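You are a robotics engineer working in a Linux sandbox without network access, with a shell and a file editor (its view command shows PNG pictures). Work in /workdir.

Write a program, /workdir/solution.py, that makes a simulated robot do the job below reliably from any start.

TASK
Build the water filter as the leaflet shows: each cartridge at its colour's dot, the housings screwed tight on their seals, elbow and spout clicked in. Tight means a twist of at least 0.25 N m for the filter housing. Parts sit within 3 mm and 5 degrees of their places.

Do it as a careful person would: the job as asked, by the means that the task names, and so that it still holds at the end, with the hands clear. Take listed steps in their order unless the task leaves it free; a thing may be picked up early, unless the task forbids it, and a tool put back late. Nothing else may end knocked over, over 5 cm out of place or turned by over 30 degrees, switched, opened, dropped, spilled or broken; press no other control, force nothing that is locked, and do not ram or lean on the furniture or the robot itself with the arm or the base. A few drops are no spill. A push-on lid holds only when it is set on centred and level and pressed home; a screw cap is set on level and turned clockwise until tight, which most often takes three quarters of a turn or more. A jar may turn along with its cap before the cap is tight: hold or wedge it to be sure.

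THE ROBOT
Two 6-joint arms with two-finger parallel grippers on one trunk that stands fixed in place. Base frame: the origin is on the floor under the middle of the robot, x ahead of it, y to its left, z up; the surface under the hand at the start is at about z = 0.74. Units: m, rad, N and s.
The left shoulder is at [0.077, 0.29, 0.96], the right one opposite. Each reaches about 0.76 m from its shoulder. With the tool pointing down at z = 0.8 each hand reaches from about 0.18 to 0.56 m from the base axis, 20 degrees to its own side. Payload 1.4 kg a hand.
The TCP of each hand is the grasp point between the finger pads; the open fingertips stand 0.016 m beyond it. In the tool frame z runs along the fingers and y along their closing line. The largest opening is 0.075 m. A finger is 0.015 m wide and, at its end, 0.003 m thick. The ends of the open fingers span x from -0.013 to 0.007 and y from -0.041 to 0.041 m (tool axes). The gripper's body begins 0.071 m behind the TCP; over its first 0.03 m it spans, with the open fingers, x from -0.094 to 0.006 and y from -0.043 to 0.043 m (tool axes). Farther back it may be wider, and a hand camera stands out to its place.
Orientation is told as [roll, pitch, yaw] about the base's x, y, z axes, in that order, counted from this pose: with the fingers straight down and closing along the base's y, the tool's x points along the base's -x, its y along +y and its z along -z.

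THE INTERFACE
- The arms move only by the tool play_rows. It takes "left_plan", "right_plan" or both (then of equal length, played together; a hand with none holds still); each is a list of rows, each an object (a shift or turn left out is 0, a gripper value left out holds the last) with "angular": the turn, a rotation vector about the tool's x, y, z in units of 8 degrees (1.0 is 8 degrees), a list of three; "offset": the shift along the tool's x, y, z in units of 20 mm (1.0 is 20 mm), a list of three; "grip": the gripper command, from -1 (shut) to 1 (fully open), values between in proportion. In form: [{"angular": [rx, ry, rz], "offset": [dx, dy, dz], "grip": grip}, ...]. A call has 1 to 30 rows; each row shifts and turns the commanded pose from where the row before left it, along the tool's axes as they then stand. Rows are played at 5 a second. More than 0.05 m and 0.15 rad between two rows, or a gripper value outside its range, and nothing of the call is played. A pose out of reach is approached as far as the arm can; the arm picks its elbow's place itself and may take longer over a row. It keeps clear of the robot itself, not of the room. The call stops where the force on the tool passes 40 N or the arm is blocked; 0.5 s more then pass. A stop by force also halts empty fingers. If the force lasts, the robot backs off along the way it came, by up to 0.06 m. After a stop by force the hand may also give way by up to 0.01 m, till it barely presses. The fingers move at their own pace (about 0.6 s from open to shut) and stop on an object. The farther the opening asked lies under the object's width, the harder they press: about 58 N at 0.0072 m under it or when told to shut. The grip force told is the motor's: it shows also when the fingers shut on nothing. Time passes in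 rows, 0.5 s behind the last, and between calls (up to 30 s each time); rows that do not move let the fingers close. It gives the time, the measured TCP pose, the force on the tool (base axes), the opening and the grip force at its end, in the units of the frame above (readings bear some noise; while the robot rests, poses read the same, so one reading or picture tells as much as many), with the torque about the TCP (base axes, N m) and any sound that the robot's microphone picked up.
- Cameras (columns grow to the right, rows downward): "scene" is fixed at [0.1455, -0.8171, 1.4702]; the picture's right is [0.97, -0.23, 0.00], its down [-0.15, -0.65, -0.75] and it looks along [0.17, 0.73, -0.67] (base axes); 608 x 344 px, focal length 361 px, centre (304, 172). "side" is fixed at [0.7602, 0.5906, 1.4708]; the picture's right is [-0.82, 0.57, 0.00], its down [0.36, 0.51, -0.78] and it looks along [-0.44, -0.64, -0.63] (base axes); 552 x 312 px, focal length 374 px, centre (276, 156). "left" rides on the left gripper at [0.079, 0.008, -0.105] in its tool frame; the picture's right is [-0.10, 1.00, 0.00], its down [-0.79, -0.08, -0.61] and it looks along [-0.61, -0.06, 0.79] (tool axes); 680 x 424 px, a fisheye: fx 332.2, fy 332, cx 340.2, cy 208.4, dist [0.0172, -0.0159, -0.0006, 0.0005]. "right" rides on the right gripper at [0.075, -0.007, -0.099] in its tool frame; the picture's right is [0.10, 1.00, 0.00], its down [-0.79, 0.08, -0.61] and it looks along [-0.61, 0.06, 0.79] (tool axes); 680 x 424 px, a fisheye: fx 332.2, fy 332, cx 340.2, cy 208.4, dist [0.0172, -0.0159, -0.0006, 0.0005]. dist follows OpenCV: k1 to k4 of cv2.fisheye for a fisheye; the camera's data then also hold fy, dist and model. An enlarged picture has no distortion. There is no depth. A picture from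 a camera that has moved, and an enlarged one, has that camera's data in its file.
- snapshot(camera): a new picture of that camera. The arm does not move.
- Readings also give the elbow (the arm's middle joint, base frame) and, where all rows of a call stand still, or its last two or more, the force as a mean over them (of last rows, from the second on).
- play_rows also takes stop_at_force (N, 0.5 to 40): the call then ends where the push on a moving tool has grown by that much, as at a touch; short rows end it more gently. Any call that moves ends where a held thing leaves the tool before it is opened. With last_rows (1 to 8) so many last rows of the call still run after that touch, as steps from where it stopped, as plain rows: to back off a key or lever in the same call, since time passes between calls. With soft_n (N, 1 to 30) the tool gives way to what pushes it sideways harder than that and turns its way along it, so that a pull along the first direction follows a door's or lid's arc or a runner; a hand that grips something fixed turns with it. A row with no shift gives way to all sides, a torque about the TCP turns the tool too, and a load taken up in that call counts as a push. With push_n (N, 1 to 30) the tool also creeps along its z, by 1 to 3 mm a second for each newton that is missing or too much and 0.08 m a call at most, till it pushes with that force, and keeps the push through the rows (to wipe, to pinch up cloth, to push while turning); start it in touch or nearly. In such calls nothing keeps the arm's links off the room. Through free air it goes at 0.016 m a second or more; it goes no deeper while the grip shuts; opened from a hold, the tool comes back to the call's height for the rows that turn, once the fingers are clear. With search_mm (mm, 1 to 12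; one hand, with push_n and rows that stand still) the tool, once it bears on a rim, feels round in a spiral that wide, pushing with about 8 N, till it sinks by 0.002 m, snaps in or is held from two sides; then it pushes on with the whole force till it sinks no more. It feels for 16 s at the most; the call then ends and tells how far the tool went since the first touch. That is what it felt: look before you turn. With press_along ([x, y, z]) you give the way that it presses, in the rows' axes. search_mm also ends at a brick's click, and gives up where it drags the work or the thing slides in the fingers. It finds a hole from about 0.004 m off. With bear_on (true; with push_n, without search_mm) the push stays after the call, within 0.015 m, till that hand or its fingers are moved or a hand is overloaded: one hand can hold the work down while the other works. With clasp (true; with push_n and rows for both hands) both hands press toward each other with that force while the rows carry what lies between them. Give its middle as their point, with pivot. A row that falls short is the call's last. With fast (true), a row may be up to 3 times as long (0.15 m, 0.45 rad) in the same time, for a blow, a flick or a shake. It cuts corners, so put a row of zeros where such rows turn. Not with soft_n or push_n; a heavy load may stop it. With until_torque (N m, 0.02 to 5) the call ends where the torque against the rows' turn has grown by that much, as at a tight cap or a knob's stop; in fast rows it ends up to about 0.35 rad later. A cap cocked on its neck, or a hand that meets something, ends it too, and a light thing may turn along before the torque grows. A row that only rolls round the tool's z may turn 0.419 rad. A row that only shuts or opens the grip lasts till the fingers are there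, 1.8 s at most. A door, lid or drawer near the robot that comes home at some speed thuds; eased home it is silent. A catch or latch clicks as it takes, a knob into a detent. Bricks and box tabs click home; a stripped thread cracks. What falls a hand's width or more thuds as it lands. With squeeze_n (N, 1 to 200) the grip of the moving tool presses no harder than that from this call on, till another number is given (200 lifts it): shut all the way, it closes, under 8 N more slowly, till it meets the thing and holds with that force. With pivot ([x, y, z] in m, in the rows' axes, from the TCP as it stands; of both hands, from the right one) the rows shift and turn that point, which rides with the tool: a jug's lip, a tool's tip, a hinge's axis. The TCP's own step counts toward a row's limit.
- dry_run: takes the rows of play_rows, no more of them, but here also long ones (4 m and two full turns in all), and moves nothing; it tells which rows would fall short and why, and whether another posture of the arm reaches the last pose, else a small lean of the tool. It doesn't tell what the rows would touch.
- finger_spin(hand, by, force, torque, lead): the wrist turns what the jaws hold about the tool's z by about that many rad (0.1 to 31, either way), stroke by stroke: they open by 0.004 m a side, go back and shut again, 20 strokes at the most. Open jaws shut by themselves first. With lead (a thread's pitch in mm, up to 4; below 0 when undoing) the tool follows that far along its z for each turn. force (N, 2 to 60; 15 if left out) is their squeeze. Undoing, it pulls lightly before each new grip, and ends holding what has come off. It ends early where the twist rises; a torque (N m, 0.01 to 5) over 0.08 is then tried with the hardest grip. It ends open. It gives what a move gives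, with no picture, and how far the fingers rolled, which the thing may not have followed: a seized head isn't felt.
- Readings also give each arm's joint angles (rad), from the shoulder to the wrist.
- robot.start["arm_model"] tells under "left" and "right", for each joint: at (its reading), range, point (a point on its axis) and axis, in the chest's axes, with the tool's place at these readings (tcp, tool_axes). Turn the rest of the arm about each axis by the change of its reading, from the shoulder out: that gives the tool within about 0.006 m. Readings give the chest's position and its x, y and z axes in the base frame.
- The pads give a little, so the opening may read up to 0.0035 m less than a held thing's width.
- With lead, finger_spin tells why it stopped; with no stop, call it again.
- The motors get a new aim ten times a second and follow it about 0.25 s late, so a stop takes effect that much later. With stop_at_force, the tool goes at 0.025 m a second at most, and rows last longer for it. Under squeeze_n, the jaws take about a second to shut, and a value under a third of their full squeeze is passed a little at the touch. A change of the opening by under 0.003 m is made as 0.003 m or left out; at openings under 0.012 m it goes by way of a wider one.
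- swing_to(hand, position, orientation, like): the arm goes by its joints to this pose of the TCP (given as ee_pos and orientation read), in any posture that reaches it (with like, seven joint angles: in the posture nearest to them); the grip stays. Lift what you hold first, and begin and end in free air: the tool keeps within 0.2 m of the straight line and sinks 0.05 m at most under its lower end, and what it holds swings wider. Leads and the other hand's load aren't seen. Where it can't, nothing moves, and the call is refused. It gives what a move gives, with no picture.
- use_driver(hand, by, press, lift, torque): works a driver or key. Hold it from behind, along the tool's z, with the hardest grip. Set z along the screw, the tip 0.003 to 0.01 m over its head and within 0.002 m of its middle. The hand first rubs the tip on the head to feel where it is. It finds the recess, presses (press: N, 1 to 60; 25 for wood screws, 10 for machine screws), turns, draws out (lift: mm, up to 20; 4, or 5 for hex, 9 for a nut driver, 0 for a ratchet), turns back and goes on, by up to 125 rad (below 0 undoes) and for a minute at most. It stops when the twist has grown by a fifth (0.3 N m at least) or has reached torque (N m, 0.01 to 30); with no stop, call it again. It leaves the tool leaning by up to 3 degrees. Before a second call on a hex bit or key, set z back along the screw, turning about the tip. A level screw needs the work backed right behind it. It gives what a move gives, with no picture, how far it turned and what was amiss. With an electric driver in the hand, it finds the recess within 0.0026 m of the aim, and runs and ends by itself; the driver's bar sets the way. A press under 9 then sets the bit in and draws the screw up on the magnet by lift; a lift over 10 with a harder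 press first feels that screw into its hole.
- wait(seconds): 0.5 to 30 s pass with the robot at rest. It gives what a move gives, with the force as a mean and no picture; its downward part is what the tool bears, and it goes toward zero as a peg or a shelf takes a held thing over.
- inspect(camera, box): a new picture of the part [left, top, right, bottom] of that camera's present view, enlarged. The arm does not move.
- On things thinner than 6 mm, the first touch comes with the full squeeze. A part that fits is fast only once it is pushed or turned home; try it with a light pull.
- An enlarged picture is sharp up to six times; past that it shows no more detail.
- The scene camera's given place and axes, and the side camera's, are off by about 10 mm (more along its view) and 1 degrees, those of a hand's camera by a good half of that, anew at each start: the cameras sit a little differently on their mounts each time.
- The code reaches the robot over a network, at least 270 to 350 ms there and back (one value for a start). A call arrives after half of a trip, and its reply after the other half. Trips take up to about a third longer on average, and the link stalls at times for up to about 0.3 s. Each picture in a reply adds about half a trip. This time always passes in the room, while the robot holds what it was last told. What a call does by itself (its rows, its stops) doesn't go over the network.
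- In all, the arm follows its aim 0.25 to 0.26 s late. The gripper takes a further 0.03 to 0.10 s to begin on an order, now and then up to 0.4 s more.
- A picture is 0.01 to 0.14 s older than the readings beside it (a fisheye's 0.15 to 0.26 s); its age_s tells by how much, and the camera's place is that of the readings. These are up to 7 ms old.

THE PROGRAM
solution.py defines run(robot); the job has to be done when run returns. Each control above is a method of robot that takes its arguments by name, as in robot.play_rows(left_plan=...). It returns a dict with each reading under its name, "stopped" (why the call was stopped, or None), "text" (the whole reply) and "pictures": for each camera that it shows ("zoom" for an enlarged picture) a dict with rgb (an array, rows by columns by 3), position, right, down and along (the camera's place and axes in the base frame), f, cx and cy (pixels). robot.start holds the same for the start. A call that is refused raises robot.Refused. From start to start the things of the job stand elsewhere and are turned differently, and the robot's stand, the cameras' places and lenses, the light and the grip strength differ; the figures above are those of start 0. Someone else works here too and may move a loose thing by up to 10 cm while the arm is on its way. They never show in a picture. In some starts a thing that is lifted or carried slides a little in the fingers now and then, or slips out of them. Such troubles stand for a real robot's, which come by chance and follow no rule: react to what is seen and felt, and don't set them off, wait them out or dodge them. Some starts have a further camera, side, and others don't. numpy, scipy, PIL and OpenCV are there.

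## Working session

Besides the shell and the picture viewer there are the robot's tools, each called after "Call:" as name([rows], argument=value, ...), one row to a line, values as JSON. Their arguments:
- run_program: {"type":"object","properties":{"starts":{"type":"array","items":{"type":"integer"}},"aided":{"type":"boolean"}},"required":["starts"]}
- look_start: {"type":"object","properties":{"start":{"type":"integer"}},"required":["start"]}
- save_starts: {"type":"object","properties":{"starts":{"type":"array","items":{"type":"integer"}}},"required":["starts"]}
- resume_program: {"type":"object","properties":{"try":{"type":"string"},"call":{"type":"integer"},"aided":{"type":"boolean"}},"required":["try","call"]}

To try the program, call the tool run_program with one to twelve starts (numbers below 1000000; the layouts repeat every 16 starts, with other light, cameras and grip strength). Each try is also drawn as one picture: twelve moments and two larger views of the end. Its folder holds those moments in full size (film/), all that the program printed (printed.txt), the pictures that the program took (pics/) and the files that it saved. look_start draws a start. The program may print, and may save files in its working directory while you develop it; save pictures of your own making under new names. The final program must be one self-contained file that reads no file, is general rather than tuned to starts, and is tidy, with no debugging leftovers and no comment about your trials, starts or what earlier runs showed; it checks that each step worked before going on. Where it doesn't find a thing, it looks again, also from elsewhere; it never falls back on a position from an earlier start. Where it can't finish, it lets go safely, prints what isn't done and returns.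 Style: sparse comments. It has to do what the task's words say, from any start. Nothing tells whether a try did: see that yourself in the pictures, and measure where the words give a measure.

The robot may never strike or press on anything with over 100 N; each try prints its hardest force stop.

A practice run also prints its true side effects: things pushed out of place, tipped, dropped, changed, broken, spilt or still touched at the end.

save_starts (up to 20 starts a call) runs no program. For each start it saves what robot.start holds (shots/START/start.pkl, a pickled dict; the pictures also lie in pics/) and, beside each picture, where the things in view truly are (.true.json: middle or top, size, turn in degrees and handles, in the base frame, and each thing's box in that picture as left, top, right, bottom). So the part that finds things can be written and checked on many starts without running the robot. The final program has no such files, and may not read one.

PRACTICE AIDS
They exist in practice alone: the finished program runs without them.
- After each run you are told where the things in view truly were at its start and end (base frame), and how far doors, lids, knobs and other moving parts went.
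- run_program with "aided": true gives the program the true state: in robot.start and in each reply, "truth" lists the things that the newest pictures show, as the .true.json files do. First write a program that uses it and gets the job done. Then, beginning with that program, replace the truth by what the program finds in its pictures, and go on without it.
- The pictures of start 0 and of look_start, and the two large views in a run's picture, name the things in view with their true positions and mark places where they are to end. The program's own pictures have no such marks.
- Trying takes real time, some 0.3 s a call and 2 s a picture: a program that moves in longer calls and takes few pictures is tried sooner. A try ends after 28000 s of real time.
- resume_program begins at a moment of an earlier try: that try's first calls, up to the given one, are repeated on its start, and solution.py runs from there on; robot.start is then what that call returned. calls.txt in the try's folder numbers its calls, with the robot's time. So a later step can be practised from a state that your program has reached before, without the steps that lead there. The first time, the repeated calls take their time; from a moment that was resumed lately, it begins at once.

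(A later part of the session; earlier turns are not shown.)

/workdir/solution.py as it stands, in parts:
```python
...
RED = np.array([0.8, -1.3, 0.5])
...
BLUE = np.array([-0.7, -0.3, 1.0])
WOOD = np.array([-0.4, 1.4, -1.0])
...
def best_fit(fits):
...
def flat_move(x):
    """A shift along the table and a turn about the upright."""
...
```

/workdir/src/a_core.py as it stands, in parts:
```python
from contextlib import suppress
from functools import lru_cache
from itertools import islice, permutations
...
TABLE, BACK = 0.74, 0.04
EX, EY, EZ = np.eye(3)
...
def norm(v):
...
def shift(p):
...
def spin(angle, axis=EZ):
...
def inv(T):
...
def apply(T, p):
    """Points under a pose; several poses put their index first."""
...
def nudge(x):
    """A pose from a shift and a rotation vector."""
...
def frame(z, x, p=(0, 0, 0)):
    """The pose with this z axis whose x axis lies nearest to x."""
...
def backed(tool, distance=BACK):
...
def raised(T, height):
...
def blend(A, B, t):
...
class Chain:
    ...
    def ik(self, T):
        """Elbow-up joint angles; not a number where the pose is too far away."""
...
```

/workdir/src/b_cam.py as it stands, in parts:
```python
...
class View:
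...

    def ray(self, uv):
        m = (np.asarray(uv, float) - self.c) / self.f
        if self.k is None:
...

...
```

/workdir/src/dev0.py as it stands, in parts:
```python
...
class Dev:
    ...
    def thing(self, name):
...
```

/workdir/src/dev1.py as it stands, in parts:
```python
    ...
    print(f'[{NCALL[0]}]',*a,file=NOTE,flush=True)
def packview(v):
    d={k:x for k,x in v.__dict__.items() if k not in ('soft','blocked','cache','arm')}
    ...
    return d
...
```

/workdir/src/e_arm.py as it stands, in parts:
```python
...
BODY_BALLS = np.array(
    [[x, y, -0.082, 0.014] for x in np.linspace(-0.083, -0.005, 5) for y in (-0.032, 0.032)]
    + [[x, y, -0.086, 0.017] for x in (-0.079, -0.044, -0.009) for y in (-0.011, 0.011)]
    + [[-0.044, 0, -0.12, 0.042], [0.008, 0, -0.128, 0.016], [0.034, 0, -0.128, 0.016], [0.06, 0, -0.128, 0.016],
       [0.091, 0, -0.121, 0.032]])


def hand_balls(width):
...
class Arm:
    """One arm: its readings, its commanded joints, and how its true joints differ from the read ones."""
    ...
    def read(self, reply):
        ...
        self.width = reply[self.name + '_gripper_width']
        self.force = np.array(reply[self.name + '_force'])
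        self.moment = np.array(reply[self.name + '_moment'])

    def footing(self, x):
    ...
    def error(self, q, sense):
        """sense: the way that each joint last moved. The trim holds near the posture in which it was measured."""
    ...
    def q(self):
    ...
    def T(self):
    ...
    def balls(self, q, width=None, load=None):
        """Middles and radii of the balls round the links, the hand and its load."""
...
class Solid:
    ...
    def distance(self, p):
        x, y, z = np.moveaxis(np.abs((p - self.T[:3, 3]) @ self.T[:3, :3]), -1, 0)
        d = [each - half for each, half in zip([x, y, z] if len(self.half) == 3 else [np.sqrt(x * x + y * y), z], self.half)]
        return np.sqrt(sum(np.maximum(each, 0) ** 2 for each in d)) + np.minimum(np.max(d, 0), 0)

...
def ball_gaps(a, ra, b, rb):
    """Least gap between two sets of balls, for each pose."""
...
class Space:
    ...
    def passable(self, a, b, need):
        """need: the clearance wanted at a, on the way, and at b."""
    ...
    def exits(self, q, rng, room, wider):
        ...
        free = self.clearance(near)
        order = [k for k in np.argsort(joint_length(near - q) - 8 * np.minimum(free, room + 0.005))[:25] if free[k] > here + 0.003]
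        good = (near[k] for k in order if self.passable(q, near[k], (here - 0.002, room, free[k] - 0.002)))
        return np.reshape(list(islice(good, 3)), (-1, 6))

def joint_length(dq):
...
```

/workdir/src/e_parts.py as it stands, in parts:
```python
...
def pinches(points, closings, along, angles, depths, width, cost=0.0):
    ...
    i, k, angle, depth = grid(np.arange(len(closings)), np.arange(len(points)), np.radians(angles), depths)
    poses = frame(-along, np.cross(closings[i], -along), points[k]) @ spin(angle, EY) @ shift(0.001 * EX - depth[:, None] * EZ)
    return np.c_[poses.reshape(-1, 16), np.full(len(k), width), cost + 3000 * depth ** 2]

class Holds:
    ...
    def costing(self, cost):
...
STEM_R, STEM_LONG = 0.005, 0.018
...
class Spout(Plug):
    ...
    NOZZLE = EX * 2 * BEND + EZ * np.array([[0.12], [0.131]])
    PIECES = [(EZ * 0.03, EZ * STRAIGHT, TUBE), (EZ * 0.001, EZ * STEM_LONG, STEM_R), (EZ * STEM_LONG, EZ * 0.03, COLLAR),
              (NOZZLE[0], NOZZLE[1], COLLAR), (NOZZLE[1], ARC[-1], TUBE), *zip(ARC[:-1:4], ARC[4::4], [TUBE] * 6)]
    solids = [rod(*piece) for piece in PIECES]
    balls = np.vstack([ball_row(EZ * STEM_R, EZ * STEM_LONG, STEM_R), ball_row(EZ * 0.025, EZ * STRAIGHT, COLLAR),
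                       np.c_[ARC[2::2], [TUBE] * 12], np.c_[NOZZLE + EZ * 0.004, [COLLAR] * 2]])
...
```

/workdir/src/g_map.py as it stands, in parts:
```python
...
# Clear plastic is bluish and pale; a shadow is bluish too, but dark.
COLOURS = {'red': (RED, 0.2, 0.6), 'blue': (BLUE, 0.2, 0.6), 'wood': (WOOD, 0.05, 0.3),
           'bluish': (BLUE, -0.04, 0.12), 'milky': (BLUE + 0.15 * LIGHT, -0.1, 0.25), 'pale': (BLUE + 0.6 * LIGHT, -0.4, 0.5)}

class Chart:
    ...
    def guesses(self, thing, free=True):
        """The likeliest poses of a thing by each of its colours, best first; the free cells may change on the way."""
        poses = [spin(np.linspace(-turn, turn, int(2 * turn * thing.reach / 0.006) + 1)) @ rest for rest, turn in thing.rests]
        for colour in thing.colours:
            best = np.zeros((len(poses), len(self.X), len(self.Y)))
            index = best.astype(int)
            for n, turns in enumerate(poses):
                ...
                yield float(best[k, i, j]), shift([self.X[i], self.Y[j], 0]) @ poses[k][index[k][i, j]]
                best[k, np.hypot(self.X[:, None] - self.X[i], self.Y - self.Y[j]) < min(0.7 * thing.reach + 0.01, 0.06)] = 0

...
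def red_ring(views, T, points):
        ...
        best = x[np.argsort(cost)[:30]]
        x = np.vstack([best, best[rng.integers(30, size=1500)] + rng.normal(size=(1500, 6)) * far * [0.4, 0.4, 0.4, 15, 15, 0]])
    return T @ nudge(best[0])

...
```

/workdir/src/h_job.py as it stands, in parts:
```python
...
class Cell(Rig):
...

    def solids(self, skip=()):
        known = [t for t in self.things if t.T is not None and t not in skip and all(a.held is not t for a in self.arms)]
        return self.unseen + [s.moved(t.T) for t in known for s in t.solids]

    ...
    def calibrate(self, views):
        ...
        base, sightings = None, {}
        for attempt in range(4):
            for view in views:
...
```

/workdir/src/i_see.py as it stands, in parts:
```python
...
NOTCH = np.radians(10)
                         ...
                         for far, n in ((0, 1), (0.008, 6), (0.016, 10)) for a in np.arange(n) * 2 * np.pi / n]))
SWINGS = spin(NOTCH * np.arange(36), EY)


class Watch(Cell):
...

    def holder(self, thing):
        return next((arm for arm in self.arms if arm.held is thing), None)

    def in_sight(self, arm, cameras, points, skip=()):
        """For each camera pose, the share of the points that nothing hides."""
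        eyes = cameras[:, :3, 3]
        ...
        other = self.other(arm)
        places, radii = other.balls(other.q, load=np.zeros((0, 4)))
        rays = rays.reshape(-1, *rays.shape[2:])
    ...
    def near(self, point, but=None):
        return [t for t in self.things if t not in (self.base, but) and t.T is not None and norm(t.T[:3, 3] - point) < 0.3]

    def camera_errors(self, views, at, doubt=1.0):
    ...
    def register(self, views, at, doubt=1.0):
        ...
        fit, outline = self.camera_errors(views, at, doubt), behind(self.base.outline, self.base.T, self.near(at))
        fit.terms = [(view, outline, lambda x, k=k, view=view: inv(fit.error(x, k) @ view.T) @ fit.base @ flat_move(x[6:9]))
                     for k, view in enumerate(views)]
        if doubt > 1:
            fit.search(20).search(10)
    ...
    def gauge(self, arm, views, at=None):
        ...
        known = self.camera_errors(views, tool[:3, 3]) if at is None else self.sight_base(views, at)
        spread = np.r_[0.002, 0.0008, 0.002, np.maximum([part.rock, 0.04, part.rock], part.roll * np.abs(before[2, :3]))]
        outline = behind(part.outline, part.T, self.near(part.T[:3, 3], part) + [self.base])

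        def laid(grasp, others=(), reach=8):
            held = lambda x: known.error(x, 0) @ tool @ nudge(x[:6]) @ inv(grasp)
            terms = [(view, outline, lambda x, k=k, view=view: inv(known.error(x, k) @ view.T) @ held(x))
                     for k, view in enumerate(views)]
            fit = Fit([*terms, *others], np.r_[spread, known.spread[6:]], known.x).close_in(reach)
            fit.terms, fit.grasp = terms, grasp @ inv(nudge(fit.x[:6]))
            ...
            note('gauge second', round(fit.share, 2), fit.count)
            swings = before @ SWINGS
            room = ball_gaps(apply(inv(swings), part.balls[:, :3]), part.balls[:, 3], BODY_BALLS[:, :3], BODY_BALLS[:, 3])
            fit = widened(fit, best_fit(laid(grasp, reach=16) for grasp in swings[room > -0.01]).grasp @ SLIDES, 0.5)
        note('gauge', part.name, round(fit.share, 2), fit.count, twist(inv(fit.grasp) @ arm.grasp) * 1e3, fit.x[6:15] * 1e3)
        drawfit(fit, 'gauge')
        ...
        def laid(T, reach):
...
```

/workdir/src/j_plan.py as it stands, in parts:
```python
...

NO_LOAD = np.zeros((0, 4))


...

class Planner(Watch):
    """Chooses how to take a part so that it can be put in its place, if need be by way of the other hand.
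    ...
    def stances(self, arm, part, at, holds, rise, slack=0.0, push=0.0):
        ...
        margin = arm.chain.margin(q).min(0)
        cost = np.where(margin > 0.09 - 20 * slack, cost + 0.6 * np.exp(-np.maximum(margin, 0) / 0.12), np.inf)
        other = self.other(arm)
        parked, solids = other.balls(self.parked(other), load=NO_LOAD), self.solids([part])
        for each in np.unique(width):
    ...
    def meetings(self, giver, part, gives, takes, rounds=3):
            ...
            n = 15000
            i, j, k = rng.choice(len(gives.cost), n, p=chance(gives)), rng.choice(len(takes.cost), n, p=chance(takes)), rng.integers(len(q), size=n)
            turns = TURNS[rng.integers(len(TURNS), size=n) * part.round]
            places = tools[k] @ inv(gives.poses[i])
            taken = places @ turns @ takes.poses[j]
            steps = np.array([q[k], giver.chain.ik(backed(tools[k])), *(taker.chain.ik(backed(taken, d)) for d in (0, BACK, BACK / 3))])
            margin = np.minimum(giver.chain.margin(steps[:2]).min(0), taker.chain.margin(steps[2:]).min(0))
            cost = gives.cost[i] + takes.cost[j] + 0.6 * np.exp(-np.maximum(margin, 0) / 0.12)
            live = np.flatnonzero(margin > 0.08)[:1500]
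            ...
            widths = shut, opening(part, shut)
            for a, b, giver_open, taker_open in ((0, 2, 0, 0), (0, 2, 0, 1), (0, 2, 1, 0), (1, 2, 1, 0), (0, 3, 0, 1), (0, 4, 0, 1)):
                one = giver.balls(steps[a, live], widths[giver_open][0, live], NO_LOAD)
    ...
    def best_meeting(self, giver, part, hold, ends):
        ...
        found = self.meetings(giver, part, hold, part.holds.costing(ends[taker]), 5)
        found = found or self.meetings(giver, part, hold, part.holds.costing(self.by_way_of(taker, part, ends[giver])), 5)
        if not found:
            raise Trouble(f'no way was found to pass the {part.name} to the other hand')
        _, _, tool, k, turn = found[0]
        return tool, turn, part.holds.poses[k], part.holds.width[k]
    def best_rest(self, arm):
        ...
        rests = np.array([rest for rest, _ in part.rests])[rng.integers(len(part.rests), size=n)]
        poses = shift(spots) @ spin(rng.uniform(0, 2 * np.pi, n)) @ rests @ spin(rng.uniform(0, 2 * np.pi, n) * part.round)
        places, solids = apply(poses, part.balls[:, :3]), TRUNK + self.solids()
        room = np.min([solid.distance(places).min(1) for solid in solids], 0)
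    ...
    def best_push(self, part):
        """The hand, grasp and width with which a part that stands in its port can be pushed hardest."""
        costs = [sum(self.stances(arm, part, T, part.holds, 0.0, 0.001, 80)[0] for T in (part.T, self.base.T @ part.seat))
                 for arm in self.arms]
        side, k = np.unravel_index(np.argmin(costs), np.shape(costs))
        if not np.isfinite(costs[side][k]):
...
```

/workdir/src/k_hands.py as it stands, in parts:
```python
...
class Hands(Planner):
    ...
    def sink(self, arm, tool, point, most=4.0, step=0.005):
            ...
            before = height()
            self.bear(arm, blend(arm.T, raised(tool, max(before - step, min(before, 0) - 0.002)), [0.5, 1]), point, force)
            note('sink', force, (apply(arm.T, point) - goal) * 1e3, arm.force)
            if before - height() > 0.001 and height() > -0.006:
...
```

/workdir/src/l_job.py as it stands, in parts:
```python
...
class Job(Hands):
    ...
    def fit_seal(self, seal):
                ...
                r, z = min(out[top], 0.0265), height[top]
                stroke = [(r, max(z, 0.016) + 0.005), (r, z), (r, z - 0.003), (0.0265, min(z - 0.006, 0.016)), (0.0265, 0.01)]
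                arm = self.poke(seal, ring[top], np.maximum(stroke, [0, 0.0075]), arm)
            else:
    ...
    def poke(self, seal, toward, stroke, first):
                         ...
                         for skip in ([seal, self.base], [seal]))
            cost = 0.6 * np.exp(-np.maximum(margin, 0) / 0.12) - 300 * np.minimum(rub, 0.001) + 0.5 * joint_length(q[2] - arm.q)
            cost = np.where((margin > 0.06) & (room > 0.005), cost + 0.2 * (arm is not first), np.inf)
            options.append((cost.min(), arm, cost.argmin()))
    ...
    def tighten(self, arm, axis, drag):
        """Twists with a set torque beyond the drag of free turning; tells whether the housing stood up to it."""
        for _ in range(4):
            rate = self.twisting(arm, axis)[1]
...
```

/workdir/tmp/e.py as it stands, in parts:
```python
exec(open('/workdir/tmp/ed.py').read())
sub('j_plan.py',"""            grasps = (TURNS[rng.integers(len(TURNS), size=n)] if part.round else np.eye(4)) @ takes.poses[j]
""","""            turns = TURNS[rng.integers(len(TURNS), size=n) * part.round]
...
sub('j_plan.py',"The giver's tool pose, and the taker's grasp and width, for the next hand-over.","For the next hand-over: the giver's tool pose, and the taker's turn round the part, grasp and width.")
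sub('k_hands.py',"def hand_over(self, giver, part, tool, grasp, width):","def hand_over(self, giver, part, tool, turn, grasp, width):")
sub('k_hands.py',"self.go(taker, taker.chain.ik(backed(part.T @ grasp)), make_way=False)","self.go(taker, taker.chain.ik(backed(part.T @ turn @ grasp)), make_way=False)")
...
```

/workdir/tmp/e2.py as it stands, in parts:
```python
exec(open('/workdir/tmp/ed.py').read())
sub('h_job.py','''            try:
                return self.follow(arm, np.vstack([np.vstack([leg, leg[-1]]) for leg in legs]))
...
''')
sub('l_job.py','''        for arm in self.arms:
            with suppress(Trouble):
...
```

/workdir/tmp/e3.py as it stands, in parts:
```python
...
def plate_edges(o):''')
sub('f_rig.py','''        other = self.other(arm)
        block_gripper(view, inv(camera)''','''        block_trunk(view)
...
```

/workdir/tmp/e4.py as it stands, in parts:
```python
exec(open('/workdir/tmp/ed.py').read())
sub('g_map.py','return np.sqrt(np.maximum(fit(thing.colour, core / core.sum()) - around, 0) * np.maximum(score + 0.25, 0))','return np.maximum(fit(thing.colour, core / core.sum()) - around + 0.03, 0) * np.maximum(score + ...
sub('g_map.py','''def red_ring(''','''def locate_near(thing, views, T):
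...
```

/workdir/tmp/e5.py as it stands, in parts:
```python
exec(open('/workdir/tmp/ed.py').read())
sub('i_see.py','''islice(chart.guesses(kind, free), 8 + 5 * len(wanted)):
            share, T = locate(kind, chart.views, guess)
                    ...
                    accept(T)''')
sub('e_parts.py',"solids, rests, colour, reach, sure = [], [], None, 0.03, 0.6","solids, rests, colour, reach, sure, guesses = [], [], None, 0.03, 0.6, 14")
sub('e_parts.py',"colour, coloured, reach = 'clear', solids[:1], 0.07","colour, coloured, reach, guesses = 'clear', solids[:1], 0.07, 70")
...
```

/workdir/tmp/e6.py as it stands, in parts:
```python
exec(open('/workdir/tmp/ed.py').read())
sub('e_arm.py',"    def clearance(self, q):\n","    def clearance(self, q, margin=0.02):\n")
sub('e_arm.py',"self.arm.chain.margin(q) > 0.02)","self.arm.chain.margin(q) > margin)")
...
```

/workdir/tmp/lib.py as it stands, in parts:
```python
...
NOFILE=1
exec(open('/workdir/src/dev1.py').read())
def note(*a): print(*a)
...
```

```bash
cd /workdir && cp -r src tmp/src_bak8 && python - <<'E'
exec(open('tmp/ed.py').read())
cut('b_cam.py',"\n    def ray(self, uv):",None,"")
sub('h_job.py',"for attempt in range(4)","for _ in range(4)")
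sub('e_arm.py',"""        self.force = np.array(reply[self.name + '_force'])
        self.moment = np.array(reply[self.name + '_moment'])
""","")
s=open('src/dev1.py').read()
s=s.replace("def packview(v):","""_read=Arm.read
def read(self,reply):
    _read(self,reply); self.force=np.array(reply[self.name+'_force']); self.moment=np.array(reply[self.name+'_moment'])
Arm.read=read
def packview(v):""")
open('src/dev1.py','w').write(s)
sub('e_arm.py',"""        d = [each - half for each, half in zip([x, y, z] if len(self.half) == 3 else [np.sqrt(x * x + y * y), z], self.half)]
""","""        out = [x, y, z] if len(self.half) == 3 else [np.sqrt(x * x + y * y), z]
        d = [each - half for each, half in zip(out, self.half)]
""")
sub('e_arm.py',"""        order = [k for k in np.argsort(joint_length(near - q) - 8 * np.minimum(free, room + 0.005))[:25] if free[k] > here + 0.003]
        good = (near[k] for k in order if self.passable(q, near[k], (here - 0.002, room, free[k] - 0.002)))
""","""        order = np.argsort(joint_length(near - q) - 8 * np.minimum(free, room + 0.005))[:25]
        good = (near[k] for k in order
                if free[k] > here + 0.003 and self.passable(q, near[k], (here - 0.002, room, free[k] - 0.002)))
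""")
sub('e_parts.py',"""    poses = frame(-along, np.cross(closings[i], -along), points[k]) @ spin(angle, EY) @ shift(0.001 * EX - depth[:, None] * EZ)
""","""    square = frame(-along, np.cross(closings[i], -along), points[k])
    poses = square @ spin(angle, EY) @ shift(0.001 * EX - depth[:, None] * EZ)
""")
sub('e_parts.py',"""    PIECES = [(EZ * 0.03, EZ * STRAIGHT, TUBE), (EZ * 0.001, EZ * STEM_LONG, STEM_R), (EZ * STEM_LONG, EZ * 0.03, COLLAR),
              (NOZZLE[0], NOZZLE[1], COLLAR), (NOZZLE[1], ARC[-1], TUBE), *zip(ARC[:-1:4], ARC[4::4], [TUBE] * 6)]
""","""    PIECES = [(EZ * 0.03, EZ * STRAIGHT, TUBE), (EZ * 0.001, EZ * STEM_LONG, STEM_R),
              (EZ * STEM_LONG, EZ * 0.03, COLLAR), (NOZZLE[0], NOZZLE[1], COLLAR), (NOZZLE[1], ARC[-1], TUBE),
              *zip(ARC[:-1:4], ARC[4::4], [TUBE] * 6)]
""")
sub('g_map.py',"""COLOURS = {'red': (RED, 0.2, 0.6), 'blue': (BLUE, 0.2, 0.6), 'wood': (WOOD, 0.05, 0.3),
           'bluish': (BLUE, -0.04, 0.12), 'milky':""","""COLOURS = {'red': (RED, 0.2, 0.6), 'blue': (BLUE, 0.2, 0.6), 'wood': (WOOD, 0.05, 0.3), 'bluish': (BLUE, -0.04, 0.12),
           'milky':""")
sub('g_map.py',"""int(2 * turn * thing.reach / 0.006) + 1)) @ rest for rest, turn in thing.rests]
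""","""int(2 * turn * thing.reach / 0.006) + 1)) @ rest
                 for rest, turn in thing.rests]
        apart = min(0.7 * thing.reach + 0.01, 0.06)
""")
sub('g_map.py',"< min(0.7 * thing.reach + 0.01, 0.06)] = 0","< apart] = 0")
sub('g_map.py',"""        x = np.vstack([best, best[rng.integers(30, size=1500)] + rng.normal(size=(1500, 6)) * far * [0.4, 0.4, 0.4, 15, 15, 0]])
""","""        picked = best[rng.integers(30, size=1500)]
        x = np.vstack([best, picked + rng.normal(size=picked.shape) * far * [0.4, 0.4, 0.4, 15, 15, 0]])
""")
sub('h_job.py',"""        known = [t for t in self.things if t.T is not None and t not in skip and all(a.held is not t for a in self.arms)]
""","""        known = [t for t in self.things if t.T is not None and t not in skip and not self.holder(t)]
""")
sub('i_see.py',"""    def holder(self, thing):
        return next((arm for arm in self.arms if arm.held is thing), None)

""","")
sub('h_job.py',"""    def solids(self, skip=()):
""","""    def holder(self, thing):
        return next((arm for arm in self.arms if arm.held is thing), None)

    def solids(self, skip=()):
""")
sub('i_see.py',"""        return [t for t in self.things if t not in (self.base, but) and t.T is not None and norm(t.T[:3, 3] - point) < 0.3]
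""","""        return [t for t in self.things[1:] if t is not but and t.T is not None and norm(t.T[:3, 3] - point) < 0.3]
""")
sub('i_see.py',"""        fit.terms = [(view, outline, lambda x, k=k, view=view: inv(fit.error(x, k) @ view.T) @ fit.base @ flat_move(x[6:9]))
                     for k, view in enumerate(views)]
""","""        seen = lambda x, k: inv(fit.error(x, k) @ views[k].T) @ fit.base @ flat_move(x[6:9])
        fit.terms = [(view, outline, partial(seen, k=k)) for k, view in enumerate(views)]
""")
sub('i_see.py',"""            held = lambda x: known.error(x, 0) @ tool @ nudge(x[:6]) @ inv(grasp)
            terms = [(view, outline, lambda x, k=k, view=view: inv(known.error(x, k) @ view.T) @ held(x))
                     for k, view in enumerate(views)]
""","""            held = lambda x: known.error(x, 0) @ tool @ nudge(x[:6]) @ inv(grasp)
            seen = lambda x, k: inv(known.error(x, k) @ views[k].T) @ held(x)
            terms = [(view, outline, partial(seen, k=k)) for k, view in enumerate(views)]
""")
sub('a_core.py',"from functools import lru_cache","from functools import lru_cache, partial")
sub('i_see.py',"""        spread = np.r_[0.002, 0.0008, 0.002, np.maximum([part.rock, 0.04, part.rock], part.roll * np.abs(before[2, :3]))]
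""","""        turns = np.maximum([part.rock, 0.04, part.rock], part.roll * np.abs(before[2, :3]))
        spread = np.r_[0.002, 0.0008, 0.002, turns]
""")
sub('i_see.py',"""            swings = before @ SWINGS
            room = ball_gaps(apply(inv(swings), part.balls[:, :3]), part.balls[:, 3], BODY_BALLS[:, :3], BODY_BALLS[:, 3])
            fit = widened(fit, best_fit(laid(grasp, reach=16) for grasp in swings[room > -0.01]).grasp @ SLIDES, 0.5)
""","""            fit = widened(fit, best_fit(laid(grasp, reach=16) for grasp in swings(part, before)).grasp @ SLIDES, 0.5)
""")
sub('i_see.py',"""SWINGS = spin(NOTCH * np.arange(36), EY)
""","""

def swings(part, grasp):
    \"\"\"The grasps that come about as a part swings round the line between the pads.\"\"\"
    grasps = grasp @ spin(NOTCH * np.arange(36), EY)
    room = ball_gaps(apply(inv(grasps), part.balls[:, :3]), part.balls[:, 3], BODY_BALLS[:, :3], BODY_BALLS[:, 3])
    return grasps[room >= min(room[0], -0.01)]
""")
sub('j_plan.py',"""            i, j, k = rng.choice(len(gives.cost), n, p=chance(gives)), rng.choice(len(takes.cost), n, p=chance(takes)), rng.integers(len(q), size=n)
""","""            i, j = (rng.choice(len(holds.cost), n, p=chance(holds)) for holds in (gives, takes))
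            k = rng.integers(len(q), size=n)
""")
sub('j_plan.py',"""giver.chain.ik(backed(tools[k])), *(taker.chain.ik(backed(taken, d)) for d in (0, BACK, BACK / 3))])""","""giver.chain.ik(backed(tools[k])),
                              *(taker.chain.ik(backed(taken, d)) for d in (0, BACK, BACK / 3))])""")
sub('j_plan.py',"""in ((0, 2, 0, 0), (0, 2, 0, 1), (0, 2, 1, 0), (1, 2, 1, 0), (0, 3, 0, 1), (0, 4, 0, 1)):""","in MEETING:")
sub('j_plan.py',"""NO_LOAD = np.zeros((0, 4))
""","""# The moments of a hand-over: the giver's and the taker's step, and whether their fingers are open.
MEETING = (0, 2, 0, 0), (0, 2, 0, 1), (0, 2, 1, 0), (1, 2, 1, 0), (0, 3, 0, 1), (0, 4, 0, 1)
""")
sub('e_arm.py',"""       [0.091, 0, -0.121, 0.032]])
""","""       [0.091, 0, -0.121, 0.032]])
NO_LOAD = np.zeros((0, 4))
""")
sub('f_rig.py',"load=np.zeros((0, 4))","load=NO_LOAD")
sub('i_see.py',"load=np.zeros((0, 4))","load=NO_LOAD")
sub('j_plan.py',"""        found = found or self.meetings(giver, part, hold, part.holds.costing(self.by_way_of(taker, part, ends[giver])), 5)
""","""        if not found:
            found = self.meetings(giver, part, hold, part.holds.costing(self.by_way_of(taker, part, ends[giver])), 5)
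""")
sub('j_plan.py',"""        poses = shift(spots) @ spin(rng.uniform(0, 2 * np.pi, n)) @ rests @ spin(rng.uniform(0, 2 * np.pi, n) * part.round)
""","""        heading, roll = rng.uniform(0, 2 * np.pi, (2, n))
        poses = shift(spots) @ spin(heading) @ rests @ spin(roll * part.round)
""")
sub('j_plan.py',"""        costs = [sum(self.stances(arm, part, T, part.holds, 0.0, 0.001, 80)[0] for T in (part.T, self.base.T @ part.seat))
                 for arm in self.arms]
""","""        poses = part.T, self.base.T @ part.seat
        costs = [sum(self.stances(arm, part, T, part.holds, 0.0, 0.001, 80)[0] for T in poses) for arm in self.arms]
""")
sub('k_hands.py',"""            self.bear(arm, blend(arm.T, raised(tool, max(before - step, min(before, 0) - 0.002)), [0.5, 1]), point, force)
""","""            lower = raised(tool, max(before - step, min(before, 0) - 0.002))
            self.bear(arm, blend(arm.T, lower, [0.5, 1]), point, force)
""")
sub('l_job.py',"""(r, z), (r, z - 0.003), (0.0265, min(z - 0.006, 0.016)), (0.0265, 0.01)]""","""(r, z), (r, z - 0.003),
                          (0.0265, min(z - 0.006, 0.016)), (0.0265, 0.01)]""")
sub('l_job.py',"""            cost = 0.6 * np.exp(-np.maximum(margin, 0) / 0.12) - 300 * np.minimum(rub, 0.001) + 0.5 * joint_length(q[2] - arm.q)
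""","""            cost = cramped(margin) - 300 * np.minimum(rub, 0.001) + 0.5 * joint_length(q[2] - arm.q)
""")
sub('j_plan.py',"cost + 0.6 * np.exp(-np.maximum(margin, 0) / 0.12), np.inf)","cost + cramped(margin), np.inf)")
sub('j_plan.py',"takes.cost[j] + 0.6 * np.exp(-np.maximum(margin, 0) / 0.12)","takes.cost[j] + cramped(margin)")
sub('j_plan.py',"""class Planner(Watch):""","""def cramped(margin):
    \"\"\"The cost of a joint being this near its end.\"\"\"
    return 0.6 * np.exp(-np.maximum(margin, 0) / 0.12)


class Planner(Watch):""")
E
python final.py && python tmp/unused.py; python tmp/c2.py | cut -c1-170 | grep "^[34]"; grep -n -B2 -A3 "^def swings\|^MEETING" solution.py
```

```text
unused def run
unused arg standings views
unused arg standings views
unused arg standings views
unused arg standings views
long []
403 16.1 s [ 1.5378 -2.5739 -1.1128]
409 15.5 s [ 1.5161 -6.0973 -0.5327]
415 16.1 s [ 1.2039  9.3917 -1.0238]
305 17.3 s [ 8.2518 -0.1005 -0.6694]
313 16.5 s [ 6.8565 -1.2655  0.8452]
321 15.9 s [ 7.0347 -1.4483  0.5429]
1855-
1856-
1857:def swings(part, grasp):
1858-    """The grasps that come about as a part swings round the line between the pads."""
1859-    grasps = grasp @ spin(NOTCH * np.arange(36), EY)
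1860-    room = ball_gaps(apply(inv(grasps), part.balls[:, :3]), part.balls[:, 3], BODY_BALLS[:, :3], BODY_BALLS[:, 3])
--
2125-
2126-# The moments of a hand-over: the giver's and the taker's step, and whether their fingers are open.
2127:MEETING = (0, 2, 0, 0), (0, 2, 0, 1), (0, 2, 1, 0), (1, 2, 1, 0), (0, 3, 0, 1), (0, 4, 0, 1)
2128-
2129-
2130-def opening(part, width):
```

```bash
cd /workdir && cp solution.py tmp/final_v1.py
```

```text
(no output)
```

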